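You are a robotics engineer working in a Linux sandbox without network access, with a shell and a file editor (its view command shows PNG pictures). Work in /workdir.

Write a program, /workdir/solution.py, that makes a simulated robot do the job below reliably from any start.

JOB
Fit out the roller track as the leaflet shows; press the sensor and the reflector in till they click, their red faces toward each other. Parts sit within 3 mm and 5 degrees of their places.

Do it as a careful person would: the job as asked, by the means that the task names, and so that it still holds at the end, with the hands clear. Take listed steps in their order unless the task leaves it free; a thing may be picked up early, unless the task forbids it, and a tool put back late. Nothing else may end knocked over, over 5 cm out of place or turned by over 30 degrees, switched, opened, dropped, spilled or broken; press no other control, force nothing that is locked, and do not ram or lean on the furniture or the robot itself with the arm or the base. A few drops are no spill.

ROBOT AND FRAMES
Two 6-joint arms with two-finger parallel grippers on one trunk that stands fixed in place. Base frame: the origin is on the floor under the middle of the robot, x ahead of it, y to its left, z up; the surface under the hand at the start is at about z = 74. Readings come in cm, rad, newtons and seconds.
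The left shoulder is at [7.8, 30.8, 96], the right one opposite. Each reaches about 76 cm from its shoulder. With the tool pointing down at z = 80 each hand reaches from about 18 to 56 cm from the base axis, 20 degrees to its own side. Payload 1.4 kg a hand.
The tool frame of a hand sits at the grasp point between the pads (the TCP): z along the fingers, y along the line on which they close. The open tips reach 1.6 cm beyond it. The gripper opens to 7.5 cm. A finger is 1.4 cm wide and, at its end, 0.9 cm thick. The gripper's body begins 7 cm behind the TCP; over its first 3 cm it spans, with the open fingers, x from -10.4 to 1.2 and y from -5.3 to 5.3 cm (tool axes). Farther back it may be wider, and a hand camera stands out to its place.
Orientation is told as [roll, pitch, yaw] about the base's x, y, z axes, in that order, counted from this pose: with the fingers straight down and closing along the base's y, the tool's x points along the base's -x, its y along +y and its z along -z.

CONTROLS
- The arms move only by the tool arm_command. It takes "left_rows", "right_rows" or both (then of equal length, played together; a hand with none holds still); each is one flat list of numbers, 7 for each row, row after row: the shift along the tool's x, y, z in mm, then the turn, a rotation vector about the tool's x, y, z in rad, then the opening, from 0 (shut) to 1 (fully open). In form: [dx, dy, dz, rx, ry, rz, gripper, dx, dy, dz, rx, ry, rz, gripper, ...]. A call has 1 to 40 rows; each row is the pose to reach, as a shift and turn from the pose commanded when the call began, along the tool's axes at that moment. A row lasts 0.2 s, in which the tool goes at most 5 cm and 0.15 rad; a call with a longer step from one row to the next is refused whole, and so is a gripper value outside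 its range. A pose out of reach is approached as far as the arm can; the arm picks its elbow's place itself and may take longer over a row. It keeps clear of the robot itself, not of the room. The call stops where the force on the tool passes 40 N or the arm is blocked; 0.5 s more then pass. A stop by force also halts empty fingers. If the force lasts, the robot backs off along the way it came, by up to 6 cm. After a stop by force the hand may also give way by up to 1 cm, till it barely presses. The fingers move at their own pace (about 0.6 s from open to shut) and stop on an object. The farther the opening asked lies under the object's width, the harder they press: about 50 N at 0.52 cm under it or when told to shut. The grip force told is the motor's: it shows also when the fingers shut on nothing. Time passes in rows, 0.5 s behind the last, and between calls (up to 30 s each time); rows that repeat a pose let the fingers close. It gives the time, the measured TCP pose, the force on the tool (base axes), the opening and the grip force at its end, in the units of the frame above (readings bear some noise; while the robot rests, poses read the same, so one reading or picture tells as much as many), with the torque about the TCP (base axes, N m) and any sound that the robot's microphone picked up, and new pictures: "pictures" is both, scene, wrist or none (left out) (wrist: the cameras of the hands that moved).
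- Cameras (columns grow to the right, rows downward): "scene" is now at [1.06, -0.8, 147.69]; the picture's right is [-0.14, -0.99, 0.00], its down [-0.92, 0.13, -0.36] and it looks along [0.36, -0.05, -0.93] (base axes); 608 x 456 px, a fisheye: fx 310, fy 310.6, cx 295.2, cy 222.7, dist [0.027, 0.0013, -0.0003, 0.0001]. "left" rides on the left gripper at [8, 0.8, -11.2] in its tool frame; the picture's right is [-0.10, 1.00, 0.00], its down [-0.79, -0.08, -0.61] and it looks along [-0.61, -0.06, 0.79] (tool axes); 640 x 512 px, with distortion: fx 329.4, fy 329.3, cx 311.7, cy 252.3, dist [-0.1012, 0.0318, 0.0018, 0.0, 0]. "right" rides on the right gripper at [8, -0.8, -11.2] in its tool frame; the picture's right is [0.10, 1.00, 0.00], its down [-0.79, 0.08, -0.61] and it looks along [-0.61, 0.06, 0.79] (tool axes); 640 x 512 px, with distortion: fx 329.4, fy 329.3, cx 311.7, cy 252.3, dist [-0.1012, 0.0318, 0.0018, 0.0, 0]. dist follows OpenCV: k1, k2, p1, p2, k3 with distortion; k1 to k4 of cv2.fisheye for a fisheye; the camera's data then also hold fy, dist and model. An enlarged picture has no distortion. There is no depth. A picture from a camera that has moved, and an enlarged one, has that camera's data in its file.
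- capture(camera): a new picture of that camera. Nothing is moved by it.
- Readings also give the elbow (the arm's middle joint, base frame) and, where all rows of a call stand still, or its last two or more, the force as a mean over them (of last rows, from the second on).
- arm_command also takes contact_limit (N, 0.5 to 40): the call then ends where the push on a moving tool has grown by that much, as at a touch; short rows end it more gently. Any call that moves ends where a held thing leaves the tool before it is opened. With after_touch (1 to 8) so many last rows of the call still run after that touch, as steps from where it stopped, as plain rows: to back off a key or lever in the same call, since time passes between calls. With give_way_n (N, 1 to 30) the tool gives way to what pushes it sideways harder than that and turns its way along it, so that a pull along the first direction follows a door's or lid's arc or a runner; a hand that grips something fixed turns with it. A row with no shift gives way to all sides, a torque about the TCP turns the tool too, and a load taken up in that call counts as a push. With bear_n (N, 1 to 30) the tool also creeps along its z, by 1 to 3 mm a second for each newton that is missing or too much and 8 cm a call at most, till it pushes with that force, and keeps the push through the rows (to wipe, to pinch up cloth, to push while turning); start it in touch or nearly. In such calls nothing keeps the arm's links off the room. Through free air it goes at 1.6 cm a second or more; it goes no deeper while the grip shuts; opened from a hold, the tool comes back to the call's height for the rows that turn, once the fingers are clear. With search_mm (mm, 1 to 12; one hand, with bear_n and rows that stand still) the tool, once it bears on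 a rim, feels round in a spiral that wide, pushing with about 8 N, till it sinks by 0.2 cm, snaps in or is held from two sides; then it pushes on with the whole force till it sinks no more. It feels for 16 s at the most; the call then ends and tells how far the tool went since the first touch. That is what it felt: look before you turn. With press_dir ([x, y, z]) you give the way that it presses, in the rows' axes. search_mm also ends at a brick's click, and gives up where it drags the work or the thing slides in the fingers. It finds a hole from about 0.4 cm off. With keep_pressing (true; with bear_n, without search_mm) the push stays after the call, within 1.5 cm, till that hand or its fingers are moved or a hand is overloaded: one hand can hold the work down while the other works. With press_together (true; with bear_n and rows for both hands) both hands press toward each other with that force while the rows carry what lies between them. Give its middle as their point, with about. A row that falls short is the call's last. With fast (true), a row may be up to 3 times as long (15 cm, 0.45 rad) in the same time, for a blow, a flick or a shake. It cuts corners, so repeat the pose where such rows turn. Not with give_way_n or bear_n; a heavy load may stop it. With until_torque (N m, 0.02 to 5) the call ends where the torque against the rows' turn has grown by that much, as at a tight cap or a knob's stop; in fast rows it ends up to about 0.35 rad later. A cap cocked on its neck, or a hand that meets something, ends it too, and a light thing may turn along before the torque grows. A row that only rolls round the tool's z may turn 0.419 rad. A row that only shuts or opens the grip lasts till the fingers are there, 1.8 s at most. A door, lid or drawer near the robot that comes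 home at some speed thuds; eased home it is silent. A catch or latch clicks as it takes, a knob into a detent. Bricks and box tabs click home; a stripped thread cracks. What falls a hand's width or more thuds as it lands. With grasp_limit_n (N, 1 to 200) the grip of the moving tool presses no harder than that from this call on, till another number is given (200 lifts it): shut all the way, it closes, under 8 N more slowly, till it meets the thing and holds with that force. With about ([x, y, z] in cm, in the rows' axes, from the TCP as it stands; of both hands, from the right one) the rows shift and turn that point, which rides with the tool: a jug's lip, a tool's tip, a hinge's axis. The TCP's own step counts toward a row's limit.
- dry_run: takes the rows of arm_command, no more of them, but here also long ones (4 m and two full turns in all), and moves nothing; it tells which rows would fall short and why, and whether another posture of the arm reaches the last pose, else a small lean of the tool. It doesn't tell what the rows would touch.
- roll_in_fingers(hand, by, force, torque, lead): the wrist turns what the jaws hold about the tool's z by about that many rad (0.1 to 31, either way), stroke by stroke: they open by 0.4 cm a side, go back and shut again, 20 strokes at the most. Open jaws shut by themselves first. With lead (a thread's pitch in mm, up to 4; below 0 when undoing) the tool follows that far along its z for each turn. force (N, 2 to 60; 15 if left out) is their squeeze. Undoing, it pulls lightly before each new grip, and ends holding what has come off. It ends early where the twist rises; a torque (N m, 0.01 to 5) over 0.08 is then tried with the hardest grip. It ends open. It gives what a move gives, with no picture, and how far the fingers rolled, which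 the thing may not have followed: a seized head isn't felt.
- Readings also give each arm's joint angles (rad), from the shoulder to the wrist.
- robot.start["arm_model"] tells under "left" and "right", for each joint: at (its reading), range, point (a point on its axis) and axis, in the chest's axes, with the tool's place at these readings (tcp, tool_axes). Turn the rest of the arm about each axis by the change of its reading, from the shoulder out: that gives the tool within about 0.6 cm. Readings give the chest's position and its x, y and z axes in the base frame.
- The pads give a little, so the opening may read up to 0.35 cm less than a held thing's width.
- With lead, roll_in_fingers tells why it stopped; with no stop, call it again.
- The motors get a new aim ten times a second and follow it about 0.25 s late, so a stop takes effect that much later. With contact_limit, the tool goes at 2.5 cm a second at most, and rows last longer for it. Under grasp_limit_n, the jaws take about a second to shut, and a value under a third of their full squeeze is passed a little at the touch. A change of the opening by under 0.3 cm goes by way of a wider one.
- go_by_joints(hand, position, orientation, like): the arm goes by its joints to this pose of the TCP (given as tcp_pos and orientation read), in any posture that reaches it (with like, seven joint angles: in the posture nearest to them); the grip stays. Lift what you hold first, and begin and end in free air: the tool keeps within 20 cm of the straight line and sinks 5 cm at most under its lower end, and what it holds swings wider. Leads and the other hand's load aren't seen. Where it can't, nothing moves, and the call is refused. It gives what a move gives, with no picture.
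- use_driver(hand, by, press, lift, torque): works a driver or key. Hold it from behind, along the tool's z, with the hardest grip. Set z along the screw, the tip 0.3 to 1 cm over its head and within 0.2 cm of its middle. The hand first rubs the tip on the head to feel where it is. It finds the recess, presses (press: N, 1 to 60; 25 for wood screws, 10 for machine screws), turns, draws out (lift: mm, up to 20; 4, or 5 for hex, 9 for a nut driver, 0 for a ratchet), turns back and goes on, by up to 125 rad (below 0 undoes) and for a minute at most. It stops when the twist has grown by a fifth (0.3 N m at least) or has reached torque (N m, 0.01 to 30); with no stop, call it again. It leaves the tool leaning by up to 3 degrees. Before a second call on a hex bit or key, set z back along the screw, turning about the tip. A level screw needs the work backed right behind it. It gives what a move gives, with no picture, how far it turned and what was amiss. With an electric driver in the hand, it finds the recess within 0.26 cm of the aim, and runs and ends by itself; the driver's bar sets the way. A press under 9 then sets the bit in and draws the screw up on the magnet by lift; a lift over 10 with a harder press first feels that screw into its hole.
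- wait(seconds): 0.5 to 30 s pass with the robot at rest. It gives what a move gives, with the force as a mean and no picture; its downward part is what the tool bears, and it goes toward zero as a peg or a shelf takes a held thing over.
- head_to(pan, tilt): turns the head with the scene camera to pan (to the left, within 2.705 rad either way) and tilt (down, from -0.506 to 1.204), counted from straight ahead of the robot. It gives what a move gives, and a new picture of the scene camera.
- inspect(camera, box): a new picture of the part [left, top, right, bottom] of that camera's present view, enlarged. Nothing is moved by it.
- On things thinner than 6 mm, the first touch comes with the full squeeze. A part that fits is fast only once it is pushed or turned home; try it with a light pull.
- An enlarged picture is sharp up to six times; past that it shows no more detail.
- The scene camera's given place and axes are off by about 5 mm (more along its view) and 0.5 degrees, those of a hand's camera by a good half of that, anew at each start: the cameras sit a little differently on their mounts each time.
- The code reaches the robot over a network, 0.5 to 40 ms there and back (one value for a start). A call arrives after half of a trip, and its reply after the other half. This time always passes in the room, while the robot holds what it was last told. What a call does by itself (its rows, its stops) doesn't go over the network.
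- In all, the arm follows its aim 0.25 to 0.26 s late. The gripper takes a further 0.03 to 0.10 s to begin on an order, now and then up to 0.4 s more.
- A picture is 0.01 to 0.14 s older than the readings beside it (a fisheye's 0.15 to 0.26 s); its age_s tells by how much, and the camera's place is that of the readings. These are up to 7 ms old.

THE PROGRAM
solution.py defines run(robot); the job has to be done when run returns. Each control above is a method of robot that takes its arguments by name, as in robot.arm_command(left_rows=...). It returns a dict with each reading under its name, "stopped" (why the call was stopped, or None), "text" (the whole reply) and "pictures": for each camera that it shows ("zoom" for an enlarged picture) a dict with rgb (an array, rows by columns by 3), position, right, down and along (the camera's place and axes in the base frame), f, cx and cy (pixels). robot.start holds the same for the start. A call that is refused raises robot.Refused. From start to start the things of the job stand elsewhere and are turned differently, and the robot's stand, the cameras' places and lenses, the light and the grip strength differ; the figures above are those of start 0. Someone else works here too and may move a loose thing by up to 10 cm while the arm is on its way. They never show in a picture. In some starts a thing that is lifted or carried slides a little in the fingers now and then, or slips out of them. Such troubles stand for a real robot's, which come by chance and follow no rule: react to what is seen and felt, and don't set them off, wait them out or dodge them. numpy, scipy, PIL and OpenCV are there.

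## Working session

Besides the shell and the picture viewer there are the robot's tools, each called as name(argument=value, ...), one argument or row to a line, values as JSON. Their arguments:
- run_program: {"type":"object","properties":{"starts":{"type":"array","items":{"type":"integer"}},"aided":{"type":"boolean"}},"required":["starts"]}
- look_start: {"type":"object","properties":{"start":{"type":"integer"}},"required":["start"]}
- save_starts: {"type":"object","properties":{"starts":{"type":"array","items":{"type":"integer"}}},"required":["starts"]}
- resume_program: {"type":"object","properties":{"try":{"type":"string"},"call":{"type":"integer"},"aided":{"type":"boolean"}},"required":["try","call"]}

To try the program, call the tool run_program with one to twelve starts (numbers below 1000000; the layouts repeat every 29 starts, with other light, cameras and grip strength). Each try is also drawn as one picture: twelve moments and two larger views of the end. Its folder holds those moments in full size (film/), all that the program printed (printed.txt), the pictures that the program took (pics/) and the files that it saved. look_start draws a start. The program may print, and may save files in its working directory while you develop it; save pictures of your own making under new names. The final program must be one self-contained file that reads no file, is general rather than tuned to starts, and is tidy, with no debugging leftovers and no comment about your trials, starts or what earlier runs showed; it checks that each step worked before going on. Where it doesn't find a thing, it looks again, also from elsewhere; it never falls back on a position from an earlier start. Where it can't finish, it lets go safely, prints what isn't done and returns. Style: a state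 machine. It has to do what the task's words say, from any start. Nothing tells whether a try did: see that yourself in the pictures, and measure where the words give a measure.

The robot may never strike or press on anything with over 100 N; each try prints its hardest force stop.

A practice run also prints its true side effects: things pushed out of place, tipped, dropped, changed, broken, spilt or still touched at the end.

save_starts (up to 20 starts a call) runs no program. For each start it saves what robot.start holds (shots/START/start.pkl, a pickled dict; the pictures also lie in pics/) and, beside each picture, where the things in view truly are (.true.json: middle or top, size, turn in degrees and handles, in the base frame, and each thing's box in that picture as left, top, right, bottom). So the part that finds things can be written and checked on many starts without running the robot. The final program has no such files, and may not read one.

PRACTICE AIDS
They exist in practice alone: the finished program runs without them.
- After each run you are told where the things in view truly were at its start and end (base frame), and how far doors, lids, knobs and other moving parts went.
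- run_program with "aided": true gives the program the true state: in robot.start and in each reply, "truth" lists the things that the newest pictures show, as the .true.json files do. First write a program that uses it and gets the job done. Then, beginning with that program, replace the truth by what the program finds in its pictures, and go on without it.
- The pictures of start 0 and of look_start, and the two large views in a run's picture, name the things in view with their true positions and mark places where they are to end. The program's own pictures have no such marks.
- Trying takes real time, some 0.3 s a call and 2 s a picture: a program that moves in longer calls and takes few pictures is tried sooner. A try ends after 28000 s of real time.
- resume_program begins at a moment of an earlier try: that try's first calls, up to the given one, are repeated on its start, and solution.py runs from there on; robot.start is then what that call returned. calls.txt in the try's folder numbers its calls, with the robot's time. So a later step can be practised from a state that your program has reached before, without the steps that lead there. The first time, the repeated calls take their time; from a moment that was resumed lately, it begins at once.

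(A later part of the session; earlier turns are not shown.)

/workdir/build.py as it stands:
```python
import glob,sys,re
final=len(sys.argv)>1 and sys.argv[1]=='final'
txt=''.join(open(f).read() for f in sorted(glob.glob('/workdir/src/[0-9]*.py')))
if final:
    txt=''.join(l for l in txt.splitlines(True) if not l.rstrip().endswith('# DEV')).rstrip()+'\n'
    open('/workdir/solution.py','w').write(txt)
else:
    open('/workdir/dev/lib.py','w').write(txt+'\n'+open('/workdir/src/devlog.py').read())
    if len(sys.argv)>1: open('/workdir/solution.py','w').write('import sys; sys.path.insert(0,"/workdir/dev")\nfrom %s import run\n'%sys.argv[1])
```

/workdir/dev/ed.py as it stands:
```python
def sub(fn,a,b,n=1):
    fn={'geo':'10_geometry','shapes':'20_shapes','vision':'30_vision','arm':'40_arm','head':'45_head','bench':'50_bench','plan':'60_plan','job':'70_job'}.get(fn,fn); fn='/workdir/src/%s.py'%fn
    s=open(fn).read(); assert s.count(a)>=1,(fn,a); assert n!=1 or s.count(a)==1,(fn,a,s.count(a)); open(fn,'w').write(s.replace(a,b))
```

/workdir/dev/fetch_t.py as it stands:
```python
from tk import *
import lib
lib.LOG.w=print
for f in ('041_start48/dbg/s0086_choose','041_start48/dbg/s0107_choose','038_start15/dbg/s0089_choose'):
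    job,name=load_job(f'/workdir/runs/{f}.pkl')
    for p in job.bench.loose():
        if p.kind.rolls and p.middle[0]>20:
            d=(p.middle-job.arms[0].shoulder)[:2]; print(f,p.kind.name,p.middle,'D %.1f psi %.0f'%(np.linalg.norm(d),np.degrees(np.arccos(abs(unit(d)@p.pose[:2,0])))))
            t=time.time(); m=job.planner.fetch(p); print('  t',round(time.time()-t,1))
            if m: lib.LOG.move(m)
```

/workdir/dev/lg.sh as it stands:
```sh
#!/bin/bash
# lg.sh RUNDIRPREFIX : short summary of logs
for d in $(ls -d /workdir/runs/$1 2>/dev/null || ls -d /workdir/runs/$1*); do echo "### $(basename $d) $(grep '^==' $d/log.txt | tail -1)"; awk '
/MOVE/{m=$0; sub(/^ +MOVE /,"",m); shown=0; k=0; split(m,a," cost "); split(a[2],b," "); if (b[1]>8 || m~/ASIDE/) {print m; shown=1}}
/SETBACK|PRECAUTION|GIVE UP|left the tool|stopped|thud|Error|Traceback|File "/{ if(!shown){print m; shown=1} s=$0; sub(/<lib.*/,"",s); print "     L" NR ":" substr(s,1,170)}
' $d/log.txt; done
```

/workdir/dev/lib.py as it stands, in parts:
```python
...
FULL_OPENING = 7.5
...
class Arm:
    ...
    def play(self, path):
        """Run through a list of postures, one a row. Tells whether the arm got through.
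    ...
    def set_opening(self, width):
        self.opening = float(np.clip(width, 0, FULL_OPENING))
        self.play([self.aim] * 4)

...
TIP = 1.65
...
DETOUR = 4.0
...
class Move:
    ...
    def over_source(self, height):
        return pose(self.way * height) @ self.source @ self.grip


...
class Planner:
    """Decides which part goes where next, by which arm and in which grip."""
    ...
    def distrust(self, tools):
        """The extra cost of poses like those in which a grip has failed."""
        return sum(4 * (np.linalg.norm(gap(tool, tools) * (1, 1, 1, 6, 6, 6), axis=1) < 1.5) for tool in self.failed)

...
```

```bash
cd /workdir; grep -v "^  c\|^  f0.. locate" runs/043_start48/log.txt | head -40 | cut -c1-170; echo '{"resume":["038_start15",89,"choose"],"skip":[2,3,4,5]}' > dev/cfg.json
```

```text
env {'OPENBLAS_NUM_THREADS': '1', 'OMP_NUM_THREADS': '1'}
== choose call 86 t 0 real 0
  MOVE brake roller left from [25.9 38.9 1.1] to [27.8 37.3 1.1] SWING -50 haul 8 cost 25.4 tilt 48/48 spin 0 pad [-2.9 0.0] depth 1.70 gap 2.50/0.00
== approach call 86 t 0 real 9
  f002 part brake roller e0.70 p1.00 s1.00 at[26.61 38.97 1.46][0.3 -0.6 75.0] sd[0.077 0.039 0.049]
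  f003 part steel roller e0.53 p0.98 s0.48 at[18.70 44.46 1.32][-0.0 -0.2 121.2] sd[0.144 0.143 0.124]
== grasp call 88 t 218 real 27
  f005 part brake roller e0.74 p0.97 s1.00 at[26.57 38.97 0.99][0.2 -0.3 74.8] sd[0.082 0.043 0.036]
  # at grip [0.02 0.00 -0.07][0.3 -0.1 0.1]
== haul call 101 t 245 real 54
  # hauled [8.05 0.86 -0.16][-0.1 -0.7 0.1]
== survey call 112 t 270 real 88
  f006 survey bra [22.1 37.3 1.1] m0.81; ste [-12.7 36.2 1.1] m0.80; ste [-4.2 40.5 1.7] m0.79; sid [-13.1 -34.2 1.0] m0.75; sid [7.2 -31.5 1.0] m0.75; ste [4.2 20.7 1.1]
== calibrate call 122 t 276 real 123
== look_around call 122 t 276 real 123
== choose call 122 t 276 real 123
  MOVE brake roller left from [22.1 37.3 1.1] to [0.0 5.3 4.5] cost 6.9 tilt 38/37 spin -6 pad [-1.6 0.0] depth 1.55 gap 0.80/1.30
== approach call 122 t 276 real 123
  f008 part brake roller e0.75 p1.00 s1.00 at[22.42 37.34 1.28][0.0 -0.4 25.5] sd[0.075 0.024 0.067]
  f009 part steel roller e0.74 p0.77 s1.00 at[18.12 44.20 1.43][0.1 -0.3 121.7] sd[0.033 0.031 0.035]
== grasp call 124 t 299 real 146
  f012 part brake roller e0.76 p0.98 s1.00 at[22.37 37.34 1.23][0.1 -0.3 25.4] sd[0.076 0.027 0.045]
  # at grip [-0.05 0.03 0.14][0.1 0.0 0.0]
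== carry call 136 t 320 real 171
== align call 140 t 329 real 184
  f014 held brake roller e0.68 p0.90 s0.69 at[-0.15 5.44 8.05][-0.0 0.7 0.2] sd[0.091 0.017 0.036]
  # align [0.14 -0.13 -1.36][0.0 -0.7 -0.2]
  f016 held brake roller e0.67 p0.91 s0.69 at[-0.10 5.40 6.52][0.1 0.4 0.2] sd[0.092 0.017 0.036]
  # align [0.10 -0.08 -0.62][0.0 -0.4 -0.2]
  # at entry [-0.05 0.02 -0.09][0.1 0.0 0.2]
== insert call 149 t 342 real 204
  # inserted [-0.09 -0.12 -0.08][-0.0 0.2 -0.4]
  # inserted [-0.09 -0.12 -0.08][-0.0 0.2 -0.4]
  # inserted [-0.09 -0.12 -0.08][-0.0 0.2 -0.4]
  f018 held brake roller e0.51 p0.98 s0.26 at[0.20 5.27 4.62][0.2 0.1 -0.2] sd[0.457 0.047 0.115]
  # seen [-0.20 0.03 -0.15][-0.2 -0.1 0.2]
== release call 158 t 356 real 223
== check call 161 t 362 real 231
  f020 part brake roller e0.70 p1.00 s0.56 at[-0.00 5.27 4.51][0.0 -0.2 -0.2] sd[0.067 0.012 0.041]
  # placed [0.00 0.03 -0.04][0.0 0.2 0.2]
```

resume_program(
  try="038_start15",
  call=89,
)

```text
start 15: the program ran to its end; ended at 257 s after 44 calls; force stops 0; side effects: none; picture: runs/044_start15/film.png
truly, at the start (base frame, cm): steel roller middle [38.0, 5.5, 75.1], turned 28.0 degrees; steel roller middle [43.8, 27.9, 75.7], turned -3.0 degrees; brake roller middle [70.2, 31.3, 75.1], turned 15.0 degrees; steel roller middle [45.5, 39.4, 75.7], turned -90.0 degrees; steel roller middle [74.2, 42.7, 75.1], turned 82.0 degrees; brake roller middle [50.5, 50.2, 75.1], turned 98.0 degrees; steel roller middle [51.6, 26.5, 75.6], turned 2.0 degrees; side guide middle [51.0, -22.3, 74.9], turned 0.0 degrees; side guide middle [56.7, -27.0, 74.9], turned -6.0 degrees; end stop middle [59.7, -34.8, 77.6], turned -90.0 degrees; light sensor middle [39.8, -41.2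, 76.1], turned 165.0 degrees; reflector middle [70.2, -40.6, 76.4], turned 76.0 degrees; solenoid valve middle [23.5, -60.0, 76.3], turned -90.0 degrees; blanking block middle [33.5, -60.0, 75.7], turned -90.0 degrees; solenoid valve middle [23.5, -68.0, 76.3], turned -90.0 degrees; solenoid valve middle [33.5, -68.0, 76.3], turned -90.0 degrees
truly, at the end (base frame, cm): steel roller middle [38.0, 5.5, 75.1], turned 28.0 degrees; steel roller middle [43.8, 27.9, 75.7], turned -3.0 degrees; brake roller middle [80.3, 32.6, 75.1], turned -66.0 degrees; steel roller middle [45.5, 39.4, 75.7], turned -90.0 degrees; steel roller middle [74.2, 42.7, 75.1], turned 82.0 degrees; brake roller middle [49.7, -3.1, 78.5], turned 90.0 degrees; steel roller middle [51.6, 26.5, 75.6], turned 2.0 degrees; side guide middle [51.0, -22.3, 74.9], turned 0.0 degrees; side guide middle [56.7, -27.0, 74.9], turned -6.0 degrees; end stop middle [59.7, -34.8, 77.6], turned -90.0 degrees; light sensor middle [39.8, -41.2, 76.1], turned 165.0 degrees; reflector middle [70.2, -40.6, 76.4], turned 76.0 degrees; solenoid valve middle [23.5, -60.0, 76.3], turned -90.0 degrees; solenoid valve middle [23.5, -68.0, 76.3], turned -90.0 degrees; blanking block middle [33.5, -60.0, 75.7], turned -90.0 degrees; solenoid valve middle [33.5, -68.0, 76.3], turned -90.0 degrees
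Setback: no brake roller can be gripped.
Setback: no brake roller can be gripped.
Giving up: no brake roller can be gripped.
Not fitted: 1 x brake roller, 5 x steel roller, 2 x side guide, 1 x end stop, 1 x sensor, 1 x reflector.
```

```bash
cd /workdir; bash dev/lg.sh '044_start15'; echo '{}' > dev/cfg.json
```

```text
### 044_start15 == finish call 133 t 257 real 147
brake roller left from [26.9 26.3 1.1] to [27.4 27.7 1.1] SWING -20 haul 7 cost 21.4 tilt 48/48 spin 0 pad [-4.3 0.0] depth 1.70 gap 1.30/0.00
     L34:  # SETBACK no brake roller can be gripped
     L40:  # SETBACK no brake roller can be gripped
     L46:  # GIVE UP no brake roller can be gripped
```

```bash
cd /workdir; cat dev/cfg.json
head -40 runs/044_start15/log.txt | cut -c1-180
```

```text
{}
env {'OPENBLAS_NUM_THREADS': '1', 'OMP_NUM_THREADS': '1'}
== choose call 89 t 0 real 0
  MOVE brake roller left from [26.9 26.3 1.1] to [27.4 27.7 1.1] SWING -20 haul 7 cost 21.4 tilt 48/48 spin 0 pad [-4.3 0.0] depth 1.70 gap 1.30/0.00
== approach call 89 t 0 real 2
  c90 r n22  at[-44.62 -58.98 25.49] lag[-0.12 -0.06 0.09] w7.51 F[1 4 -3] 
  c91 l n23  at[21.24 29.18 10.97] lag[0.11 -0.00 -0.23] w4.82 F[-6 -0 1] 
  c92 l n3  at[21.64 28.69 9.25] lag[0.27 -0.07 -0.01] w4.82 F[-7 -0 -0] 
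  f001 locate e0.00 p0.00 s0.00 at[0.00 0.00 0.00][0.0 0.0 0.0] sd[0.260 0.235 0.291]
  f002 part brake roller e0.78 p0.97 s1.00 at[27.44 26.09 1.24][-0.4 0.1 149.8] sd[0.103 0.033 0.055]
  f003 part steel roller e0.71 p0.89 s0.67 at[24.90 38.85 1.33][-0.3 -0.3 171.9] sd[0.104 0.043 0.055]
== grasp call 93 t 188 real 15
  c94 l n6  at[22.50 28.61 5.48] lag[0.21 -0.19 -0.17] w4.82 F[-10 -1 1] 
  f004 locate e0.38 p1.00 s0.01 at[0.24 0.01 0.24][0.1 0.0 -0.1] sd[0.195 0.205 0.244]
  f005 part brake roller e0.75 p0.91 s1.00 at[27.48 26.03 1.25][-0.4 0.1 149.6] sd[0.107 0.038 0.034]
  c96 l n6  at[22.68 28.58 5.11] lag[0.02 -0.26 -0.39] w4.82 F[12 -0 -3] 
  c97 l n6  at[22.63 28.42 4.31] lag[-0.04 -0.17 -0.19] w4.82 F[-7 -0 1] 
  c98 l n6  at[22.57 28.32 4.11] lag[-0.07 -0.06 -0.59] w4.82 F[0 0 0] 
  c99 l n5  at[22.52 28.43 3.42] lag[-0.06 -0.09 -0.48] w4.82 F[-1 -1 0] 
  c100 l n6  at[22.39 28.41 3.03] lag[0.05 -0.06 -0.39] w4.82 F[-0 -0 1] 
  c101 l n6  at[22.39 28.41 2.57] lag[0.11 -0.04 -0.23] w4.82 F[-7 -1 2] 
  c102 l n5  at[22.48 28.43 2.34] lag[0.09 -0.04 -0.24] w4.82 F[-4 -1 1] 
  # at grip [0.02 0.01 -0.01][0.1 -0.1 0.1]
  c103 l n4  at[22.54 28.34 2.43] lag[0.03 0.05 -0.33] w0.00 F[-3 -1 1] 
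== haul call 103 t 206 real 33
  # hauled [-0.04 0.10 -0.10][0.1 0.2 0.2]
  c104 l n4  at[22.47 28.38 1.98] lag[0.10 0.01 0.12] w3.19 F[-0 -0 -1] 
  c105 l n12  at[22.42 28.36 5.90] lag[0.15 0.03 0.70] w3.19 F[1 -0 -0] 
== survey call 105 t 211 real 37
  c106 l n25  at[-45.57 53.15 25.63] lag[-0.06 -0.44 -0.03] w3.19 F[-0 -3 -2] 
  f006 survey sid [1.2 -26.0 1.0] m0.84; sid [7.0 -30.7 1.0] m0.83; bra [30.6 28.9 1.1] m0.77; ste [-4.2 35.7 1.7] m0.76; ste [-5.9 24.2 1.7] m0.74; ste [1.9 22.8 1.7] m0.67; end [
== calibrate call 115 t 217 real 67
== look_around call 115 t 217 real 68
== choose call 115 t 217 real 68
  # SETBACK no brake roller can be gripped
== survey call 115 t 217 real 70
  f007 survey sid [1.2 -26.0 1.0] m0.84; sid [7.0 -30.7 0.9] m0.83; bra [30.6 28.9 1.1] m0.77; ste [-4.2 35.7 1.7] m0.77; ste [-5.9 24.2 1.7] m0.74; ste [1.9 22.8 1.7] m0.66; end [
== calibrate call 124 t 236 real 111
== look_around call 124 t 236 real 111
== choose call 124 t 236 real 111
  # SETBACK no brake roller can be gripped
```

```bash
cd /workdir/dev; python - <<'E'
from ed import sub
sub('plan','(-4.3, -3.6, -2.9, 2.9)','(-4.3, -3.6, -2.9, -2.2, 2.5)')
sub('plan','move.cost += 3 * DETOUR + 6 * abs(angle) + 2 * (abs(end) - 2.9) + room','move.cost += 3 * DETOUR + 5 * abs(angle) + 8 * max(abs(end) + abs(np.tan(angle)) - 3.3, 0) + room')
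sub('plan','costs += self.distrust(tools) + 0.6 * (8 - hauls)','costs += self.distrust(tools) + 0.6 * (8 - hauls) + 5 * (grips[:, 2] @ (0, 0, TIP, 1) + 0.25)')
sub('arm','def play(self, path):','def play(self, path, **options):')
sub('arm','self.robot.arm_command(**{f"{self.side}_rows": rows.ravel().tolist()})','self.robot.arm_command(**{f"{self.side}_rows": rows.ravel().tolist()}, **options)')
sub('arm','''    def set_opening(self, width):
        self.opening = float(np.clip(width, 0, FULL_OPENING))
        self.play([self.aim] * 4)''','''    def set_opening(self, width, rows=4, **options):
        self.opening = float(np.clip(width, 0, FULL_OPENING))
        self.play([self.aim] * rows, **options)''')
sub('job','''            arm.set_opening(0)
            if move.target is None:
                return self.haul
''','''            if move.target is None:
                return self.haul
            arm.set_opening(0)
''')
sub('job','''        """Draw a roller nearer along the bench, and see anew how it lies."""
        move, arm = self.move, self.move.arm
        self.planner.failed.append(move.over_source(0))
''','''        """Pinch a roller, gently lest it shoot away, draw it nearer along the bench and see anew how it lies."""
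        move, arm = self.move, self.move.arm
        self.planner.failed.append(move.over_source(0))
        arm.set_opening(0, 16, grasp_limit_n=7)
''')
sub('job','arm.set_opening(move.width + 1.0)\n','arm.set_opening(move.width + 1.0, grasp_limit_n=200)\n')
E
cd ..; python build.py go; cd dev; python fetch_t.py; echo '{"resume":["038_start15",89,"choose"],"skip":[2,3,4,5]}' > cfg.json
```

```text
041_start48/dbg/s0086_choose brake roller [25.91 38.92  1.1 ] D 69.0 psi 69
  t 0.4
  MOVE brake roller left from [25.9 38.9 1.1] to [27.3 37.7 1.1] SWING -50 haul 8 cost 29.2 tilt 48/48 spin 0 pad [-2.2 0.0] depth 1.70 gap 2.50/0.00
041_start48/dbg/s0107_choose brake roller [30.36 34.23  1.1 ] D 73.2 psi 14
  t 0.2
  MOVE brake roller left from [30.4 34.2 1.1] to [30.4 34.2 1.1] SWING 0 haul 8 cost 27.5 tilt 49/49 spin 0 pad [-4.3 0.0] depth 1.70 gap 1.30/0.00
038_start15/dbg/s0089_choose brake roller [26.89 26.27  1.11] D 70.7 psi 30
  t 0.3
  MOVE brake roller left from [26.9 26.3 1.1] to [27.2 27.2 1.1] SWING -20 haul 3 cost 24.1 tilt 50/50 spin 0 pad [-2.9 0.0] depth 1.70 gap 1.30/0.00
038_start15/dbg/s0089_choose steel roller [24.42 38.97  1.12] D 69.4 psi 18
  t 0.4
  MOVE steel roller left from [24.4 39.0 1.1] to [24.4 39.0 1.1] SWING 0 haul 5 cost 19.4 tilt 47/47 spin 0 pad [-2.9 0.0] depth 1.70 gap 1.30/0.00
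```

resume_program(
  try="038_start15",
  call=89,
)

```text
start 15: the program ran to its end; ended at 824 s after 337 calls; force stops 0; side effects: none; picture: runs/045_start15/film.png
truly, at the start (base frame, cm): steel roller middle [38.0, 5.5, 75.1], turned 28.0 degrees; steel roller middle [43.8, 27.9, 75.7], turned -3.0 degrees; brake roller middle [70.2, 31.3, 75.1], turned 15.0 degrees; steel roller middle [45.5, 39.4, 75.7], turned -90.0 degrees; steel roller middle [74.2, 42.7, 75.1], turned 82.0 degrees; brake roller middle [50.5, 50.2, 75.1], turned 98.0 degrees; steel roller middle [51.6, 26.5, 75.6], turned 2.0 degrees; side guide middle [51.0, -22.3, 74.9], turned 0.0 degrees; side guide middle [56.7, -27.0, 74.9], turned -6.0 degrees; end stop middle [59.7, -34.8, 77.6], turned -90.0 degrees; light sensor middle [39.8, -41.2, 76.1], turned 165.0 degrees; reflector middle [70.2, -40.6, 76.4], turned 76.0 degrees; solenoid valve middle [23.5, -60.0, 76.3], turned -90.0 degrees; blanking block middle [33.5, -60.0, 75.7], turned -90.0 degrees; solenoid valve middle [23.5, -68.0, 76.3], turned -90.0 degrees; solenoid valve middle [33.5, -68.0, 76.3], turned -90.0 degrees
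truly, at the end (base frame, cm): steel roller middle [49.8, -7.1, 78.5], turned -90.0 degrees; steel roller middle [49.7, 5.0, 78.5], turned -90.0 degrees; brake roller middle [49.8, 9.0, 78.5], turned -90.0 degrees; steel roller middle [49.7, 16.9, 78.5], turned -90.0 degrees; steel roller middle [49.8, 12.9, 78.5], turned 90.0 degrees; brake roller middle [49.7, -3.1, 78.5], turned 90.0 degrees; steel roller middle [49.7, 0.9, 78.5], turned 90.0 degrees; side guide middle [51.0, -22.3, 74.9], turned 0.0 degrees; side guide middle [56.7, -27.0, 74.9], turned -6.0 degrees; end stop middle [59.7, -34.8, 77.6], turned -90.0 degrees; light sensor middle [39.8, -41.2, 76.1], turned 165.0 degrees; reflector middle [70.2, -40.6, 76.4], turned 76.0 degrees; solenoid valve middle [23.5, -60.0, 76.3], turned -90.0 degrees; solenoid valve middle [23.5, -68.0, 76.3], turned -90.0 degrees; blanking block middle [33.5, -60.0, 75.7], turned -90.0 degrees; solenoid valve middle [33.5, -68.0, 76.3], turned -90.0 degrees
Not fitted: 2 x side guide, 1 x end stop, 1 x sensor, 1 x reflector.
```

```bash
cd /workdir; bash dev/lg.sh '045_start15'; grep -A14 "== haul" runs/045_start15/log.txt | cut -c1-150 | head -40; echo '{}' > dev/cfg.json
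```

```text
### 045_start15 == finish call 426 t 824 real 425
brake roller left from [26.9 26.3 1.1] to [27.2 27.2 1.1] SWING -20 haul 3 cost 24.1 tilt 50/50 spin 0 pad [-2.9 0.0] depth 1.70 gap 1.30/0.00
brake roller left from [25.0 26.3 1.1] to [25.0 26.3 1.1] SWING 0 haul 6 cost 17.7 tilt 48/48 spin 0 pad [-2.9 0.0] depth 1.30 gap 1.30/0.00
steel roller left from [24.4 39.0 1.1] to [24.4 39.0 1.1] SWING 0 haul 5 cost 19.2 tilt 47/47 spin 0 pad [-2.9 0.0] depth 1.70 gap 1.30/0.00
== haul call 101 t 204 real 16
  c102 l n16  at[23.68 27.83 2.14] lag[0.31 0.07 0.26] w2.50 F[-12 -0 1] 
  c103 l n13  at[22.87 27.89 2.24] lag[0.22 0.00 0.45] w2.49 F[17 2 -2] 
  c104 l n6  at[21.86 27.70 2.21] lag[0.33 0.14 0.71] w2.26 F[3 0 -0] 
  c105 l n6  at[20.87 27.56 2.32] lag[0.42 0.34 0.84] w2.26 F[-8 0 1] 
  # hauled [2.97 0.25 0.00][-0.1 -0.5 0.3]
  c106 l n4  at[20.85 27.50 2.30] lag[0.44 0.40 0.86] w3.13 F[1 0 -0] 
  c107 l n12  at[21.03 27.76 6.97] lag[0.26 0.14 0.69] w3.13 F[1 -0 -2] 
== survey call 107 t 222 real 23
  c108 l n24  at[-45.50 53.16 25.67] lag[-0.13 -0.46 -0.07] w3.13 F[-1 4 2] 
  f006 survey sid [1.2 -26.0 1.0] m0.84; sid [7.0 -30.7 0.9] m0.82; ste [-4.2 35.7 1.7] m0.76; ste [-5.9 24.2 1.7] m0.73; bra [25.0 26.3 1.1] m0.69; s
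== calibrate call 117 t 228 real 47
== look_around call 117 t 228 real 47
== choose call 117 t 228 real 47
  MOVE brake roller left from [25.0 26.3 1.1] to [25.0 26.3 1.1] SWING 0 haul 6 cost 17.7 tilt 48/48 spin 0 pad [-2.9 0.0] depth 1.30 gap 1.30/0.00
--
== haul call 131 t 277 real 75
  c132 l n16  at[21.93 27.30 1.92] lag[-0.13 -0.05 -0.19] w2.12 F[2 -0 -0] 
  c133 l n6  at[21.13 27.28 1.95] lag[-0.22 -0.01 0.05] w2.12 F[6 0 0] 
  c134 l n6  at[19.96 27.27 2.01] lag[0.05 0.03 0.24] w2.12 F[11 0 -0] 
  c135 l n6  at[18.95 27.15 1.98] lag[0.16 0.18 0.49] w2.12 F[-6 -1 1] 
  c136 l n6  at[17.87 27.31 2.06] lag[0.33 0.12 0.64] w2.12 F[11 1 -1] 
  c137 l n6  at[16.86 27.23 2.01] lag[0.45 0.20 0.88] w2.12 F[4 -0 -0] 
  c138 l n6  at[15.78 27.25 1.99] lag[0.62 0.23 1.11] w2.12 F[4 0 1] 
  # hauled [6.06 0.10 0.08][-0.0 -0.5 0.1]
  c139 l n4  at[15.75 27.20 1.92] lag[0.66 0.28 1.18] w3.21 F[-2 -0 -0] 
  c140 l n12  at[16.18 27.34 7.04] lag[0.22 0.13 0.57] w3.21 F[0 0 -2] 
== survey call 140 t 298 real 83
  c141 l n22  at[-45.50 52.90 25.55] lag[-0.13 -0.20 0.05] w3.21 F[1 6 3] 
  f013 survey sid [1.2 -26.0 1.0] m0.84; sid [7.0 -30.7 0.9] m0.83; ste [-4.2 35.7 1.7] m0.76; ste [-5.9 24.2 1.7] m0.74; bra [19.1 25.9 1.1] m0.67; s
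== calibrate call 150 t 304 real 107
--
== haul call 359 t 701 real 326
  c360 l n16  at[20.60 39.56 2.29] lag[0.01 0.04 -0.18] w2.14 F[2 1 -0] 
  c361 l n6  at[19.84 39.39 2.31] lag[-0.11 0.04 0.14] w2.14 F[5 1 -1] 
  c362 l n6  at[18.67 39.17 2.35] lag[0.17 0.09 0.42] w2.14 F[10 1 -2] 
  c363 l n6  at[17.67 38.73 2.37] lag[0.28 0.36 0.71] w2.10 F[13 3 -3] 
  c364 l n6  at[16.60 38.77 2.37] lag[0.45 0.30 1.00] w2.10 F[4 0 -1] 
  c365 l n6  at[15.61 38.60 2.67] lag[0.56 0.31 0.98] w2.10 F[7 1 -2] 
  # hauled [5.02 0.95 -0.12][0.1 -0.6 -0.1]
```

```bash
cd /workdir
cp -r src /tmp/src_ctx12b; python build.py go; cat dev/cfg.json
```

```text
{}
```

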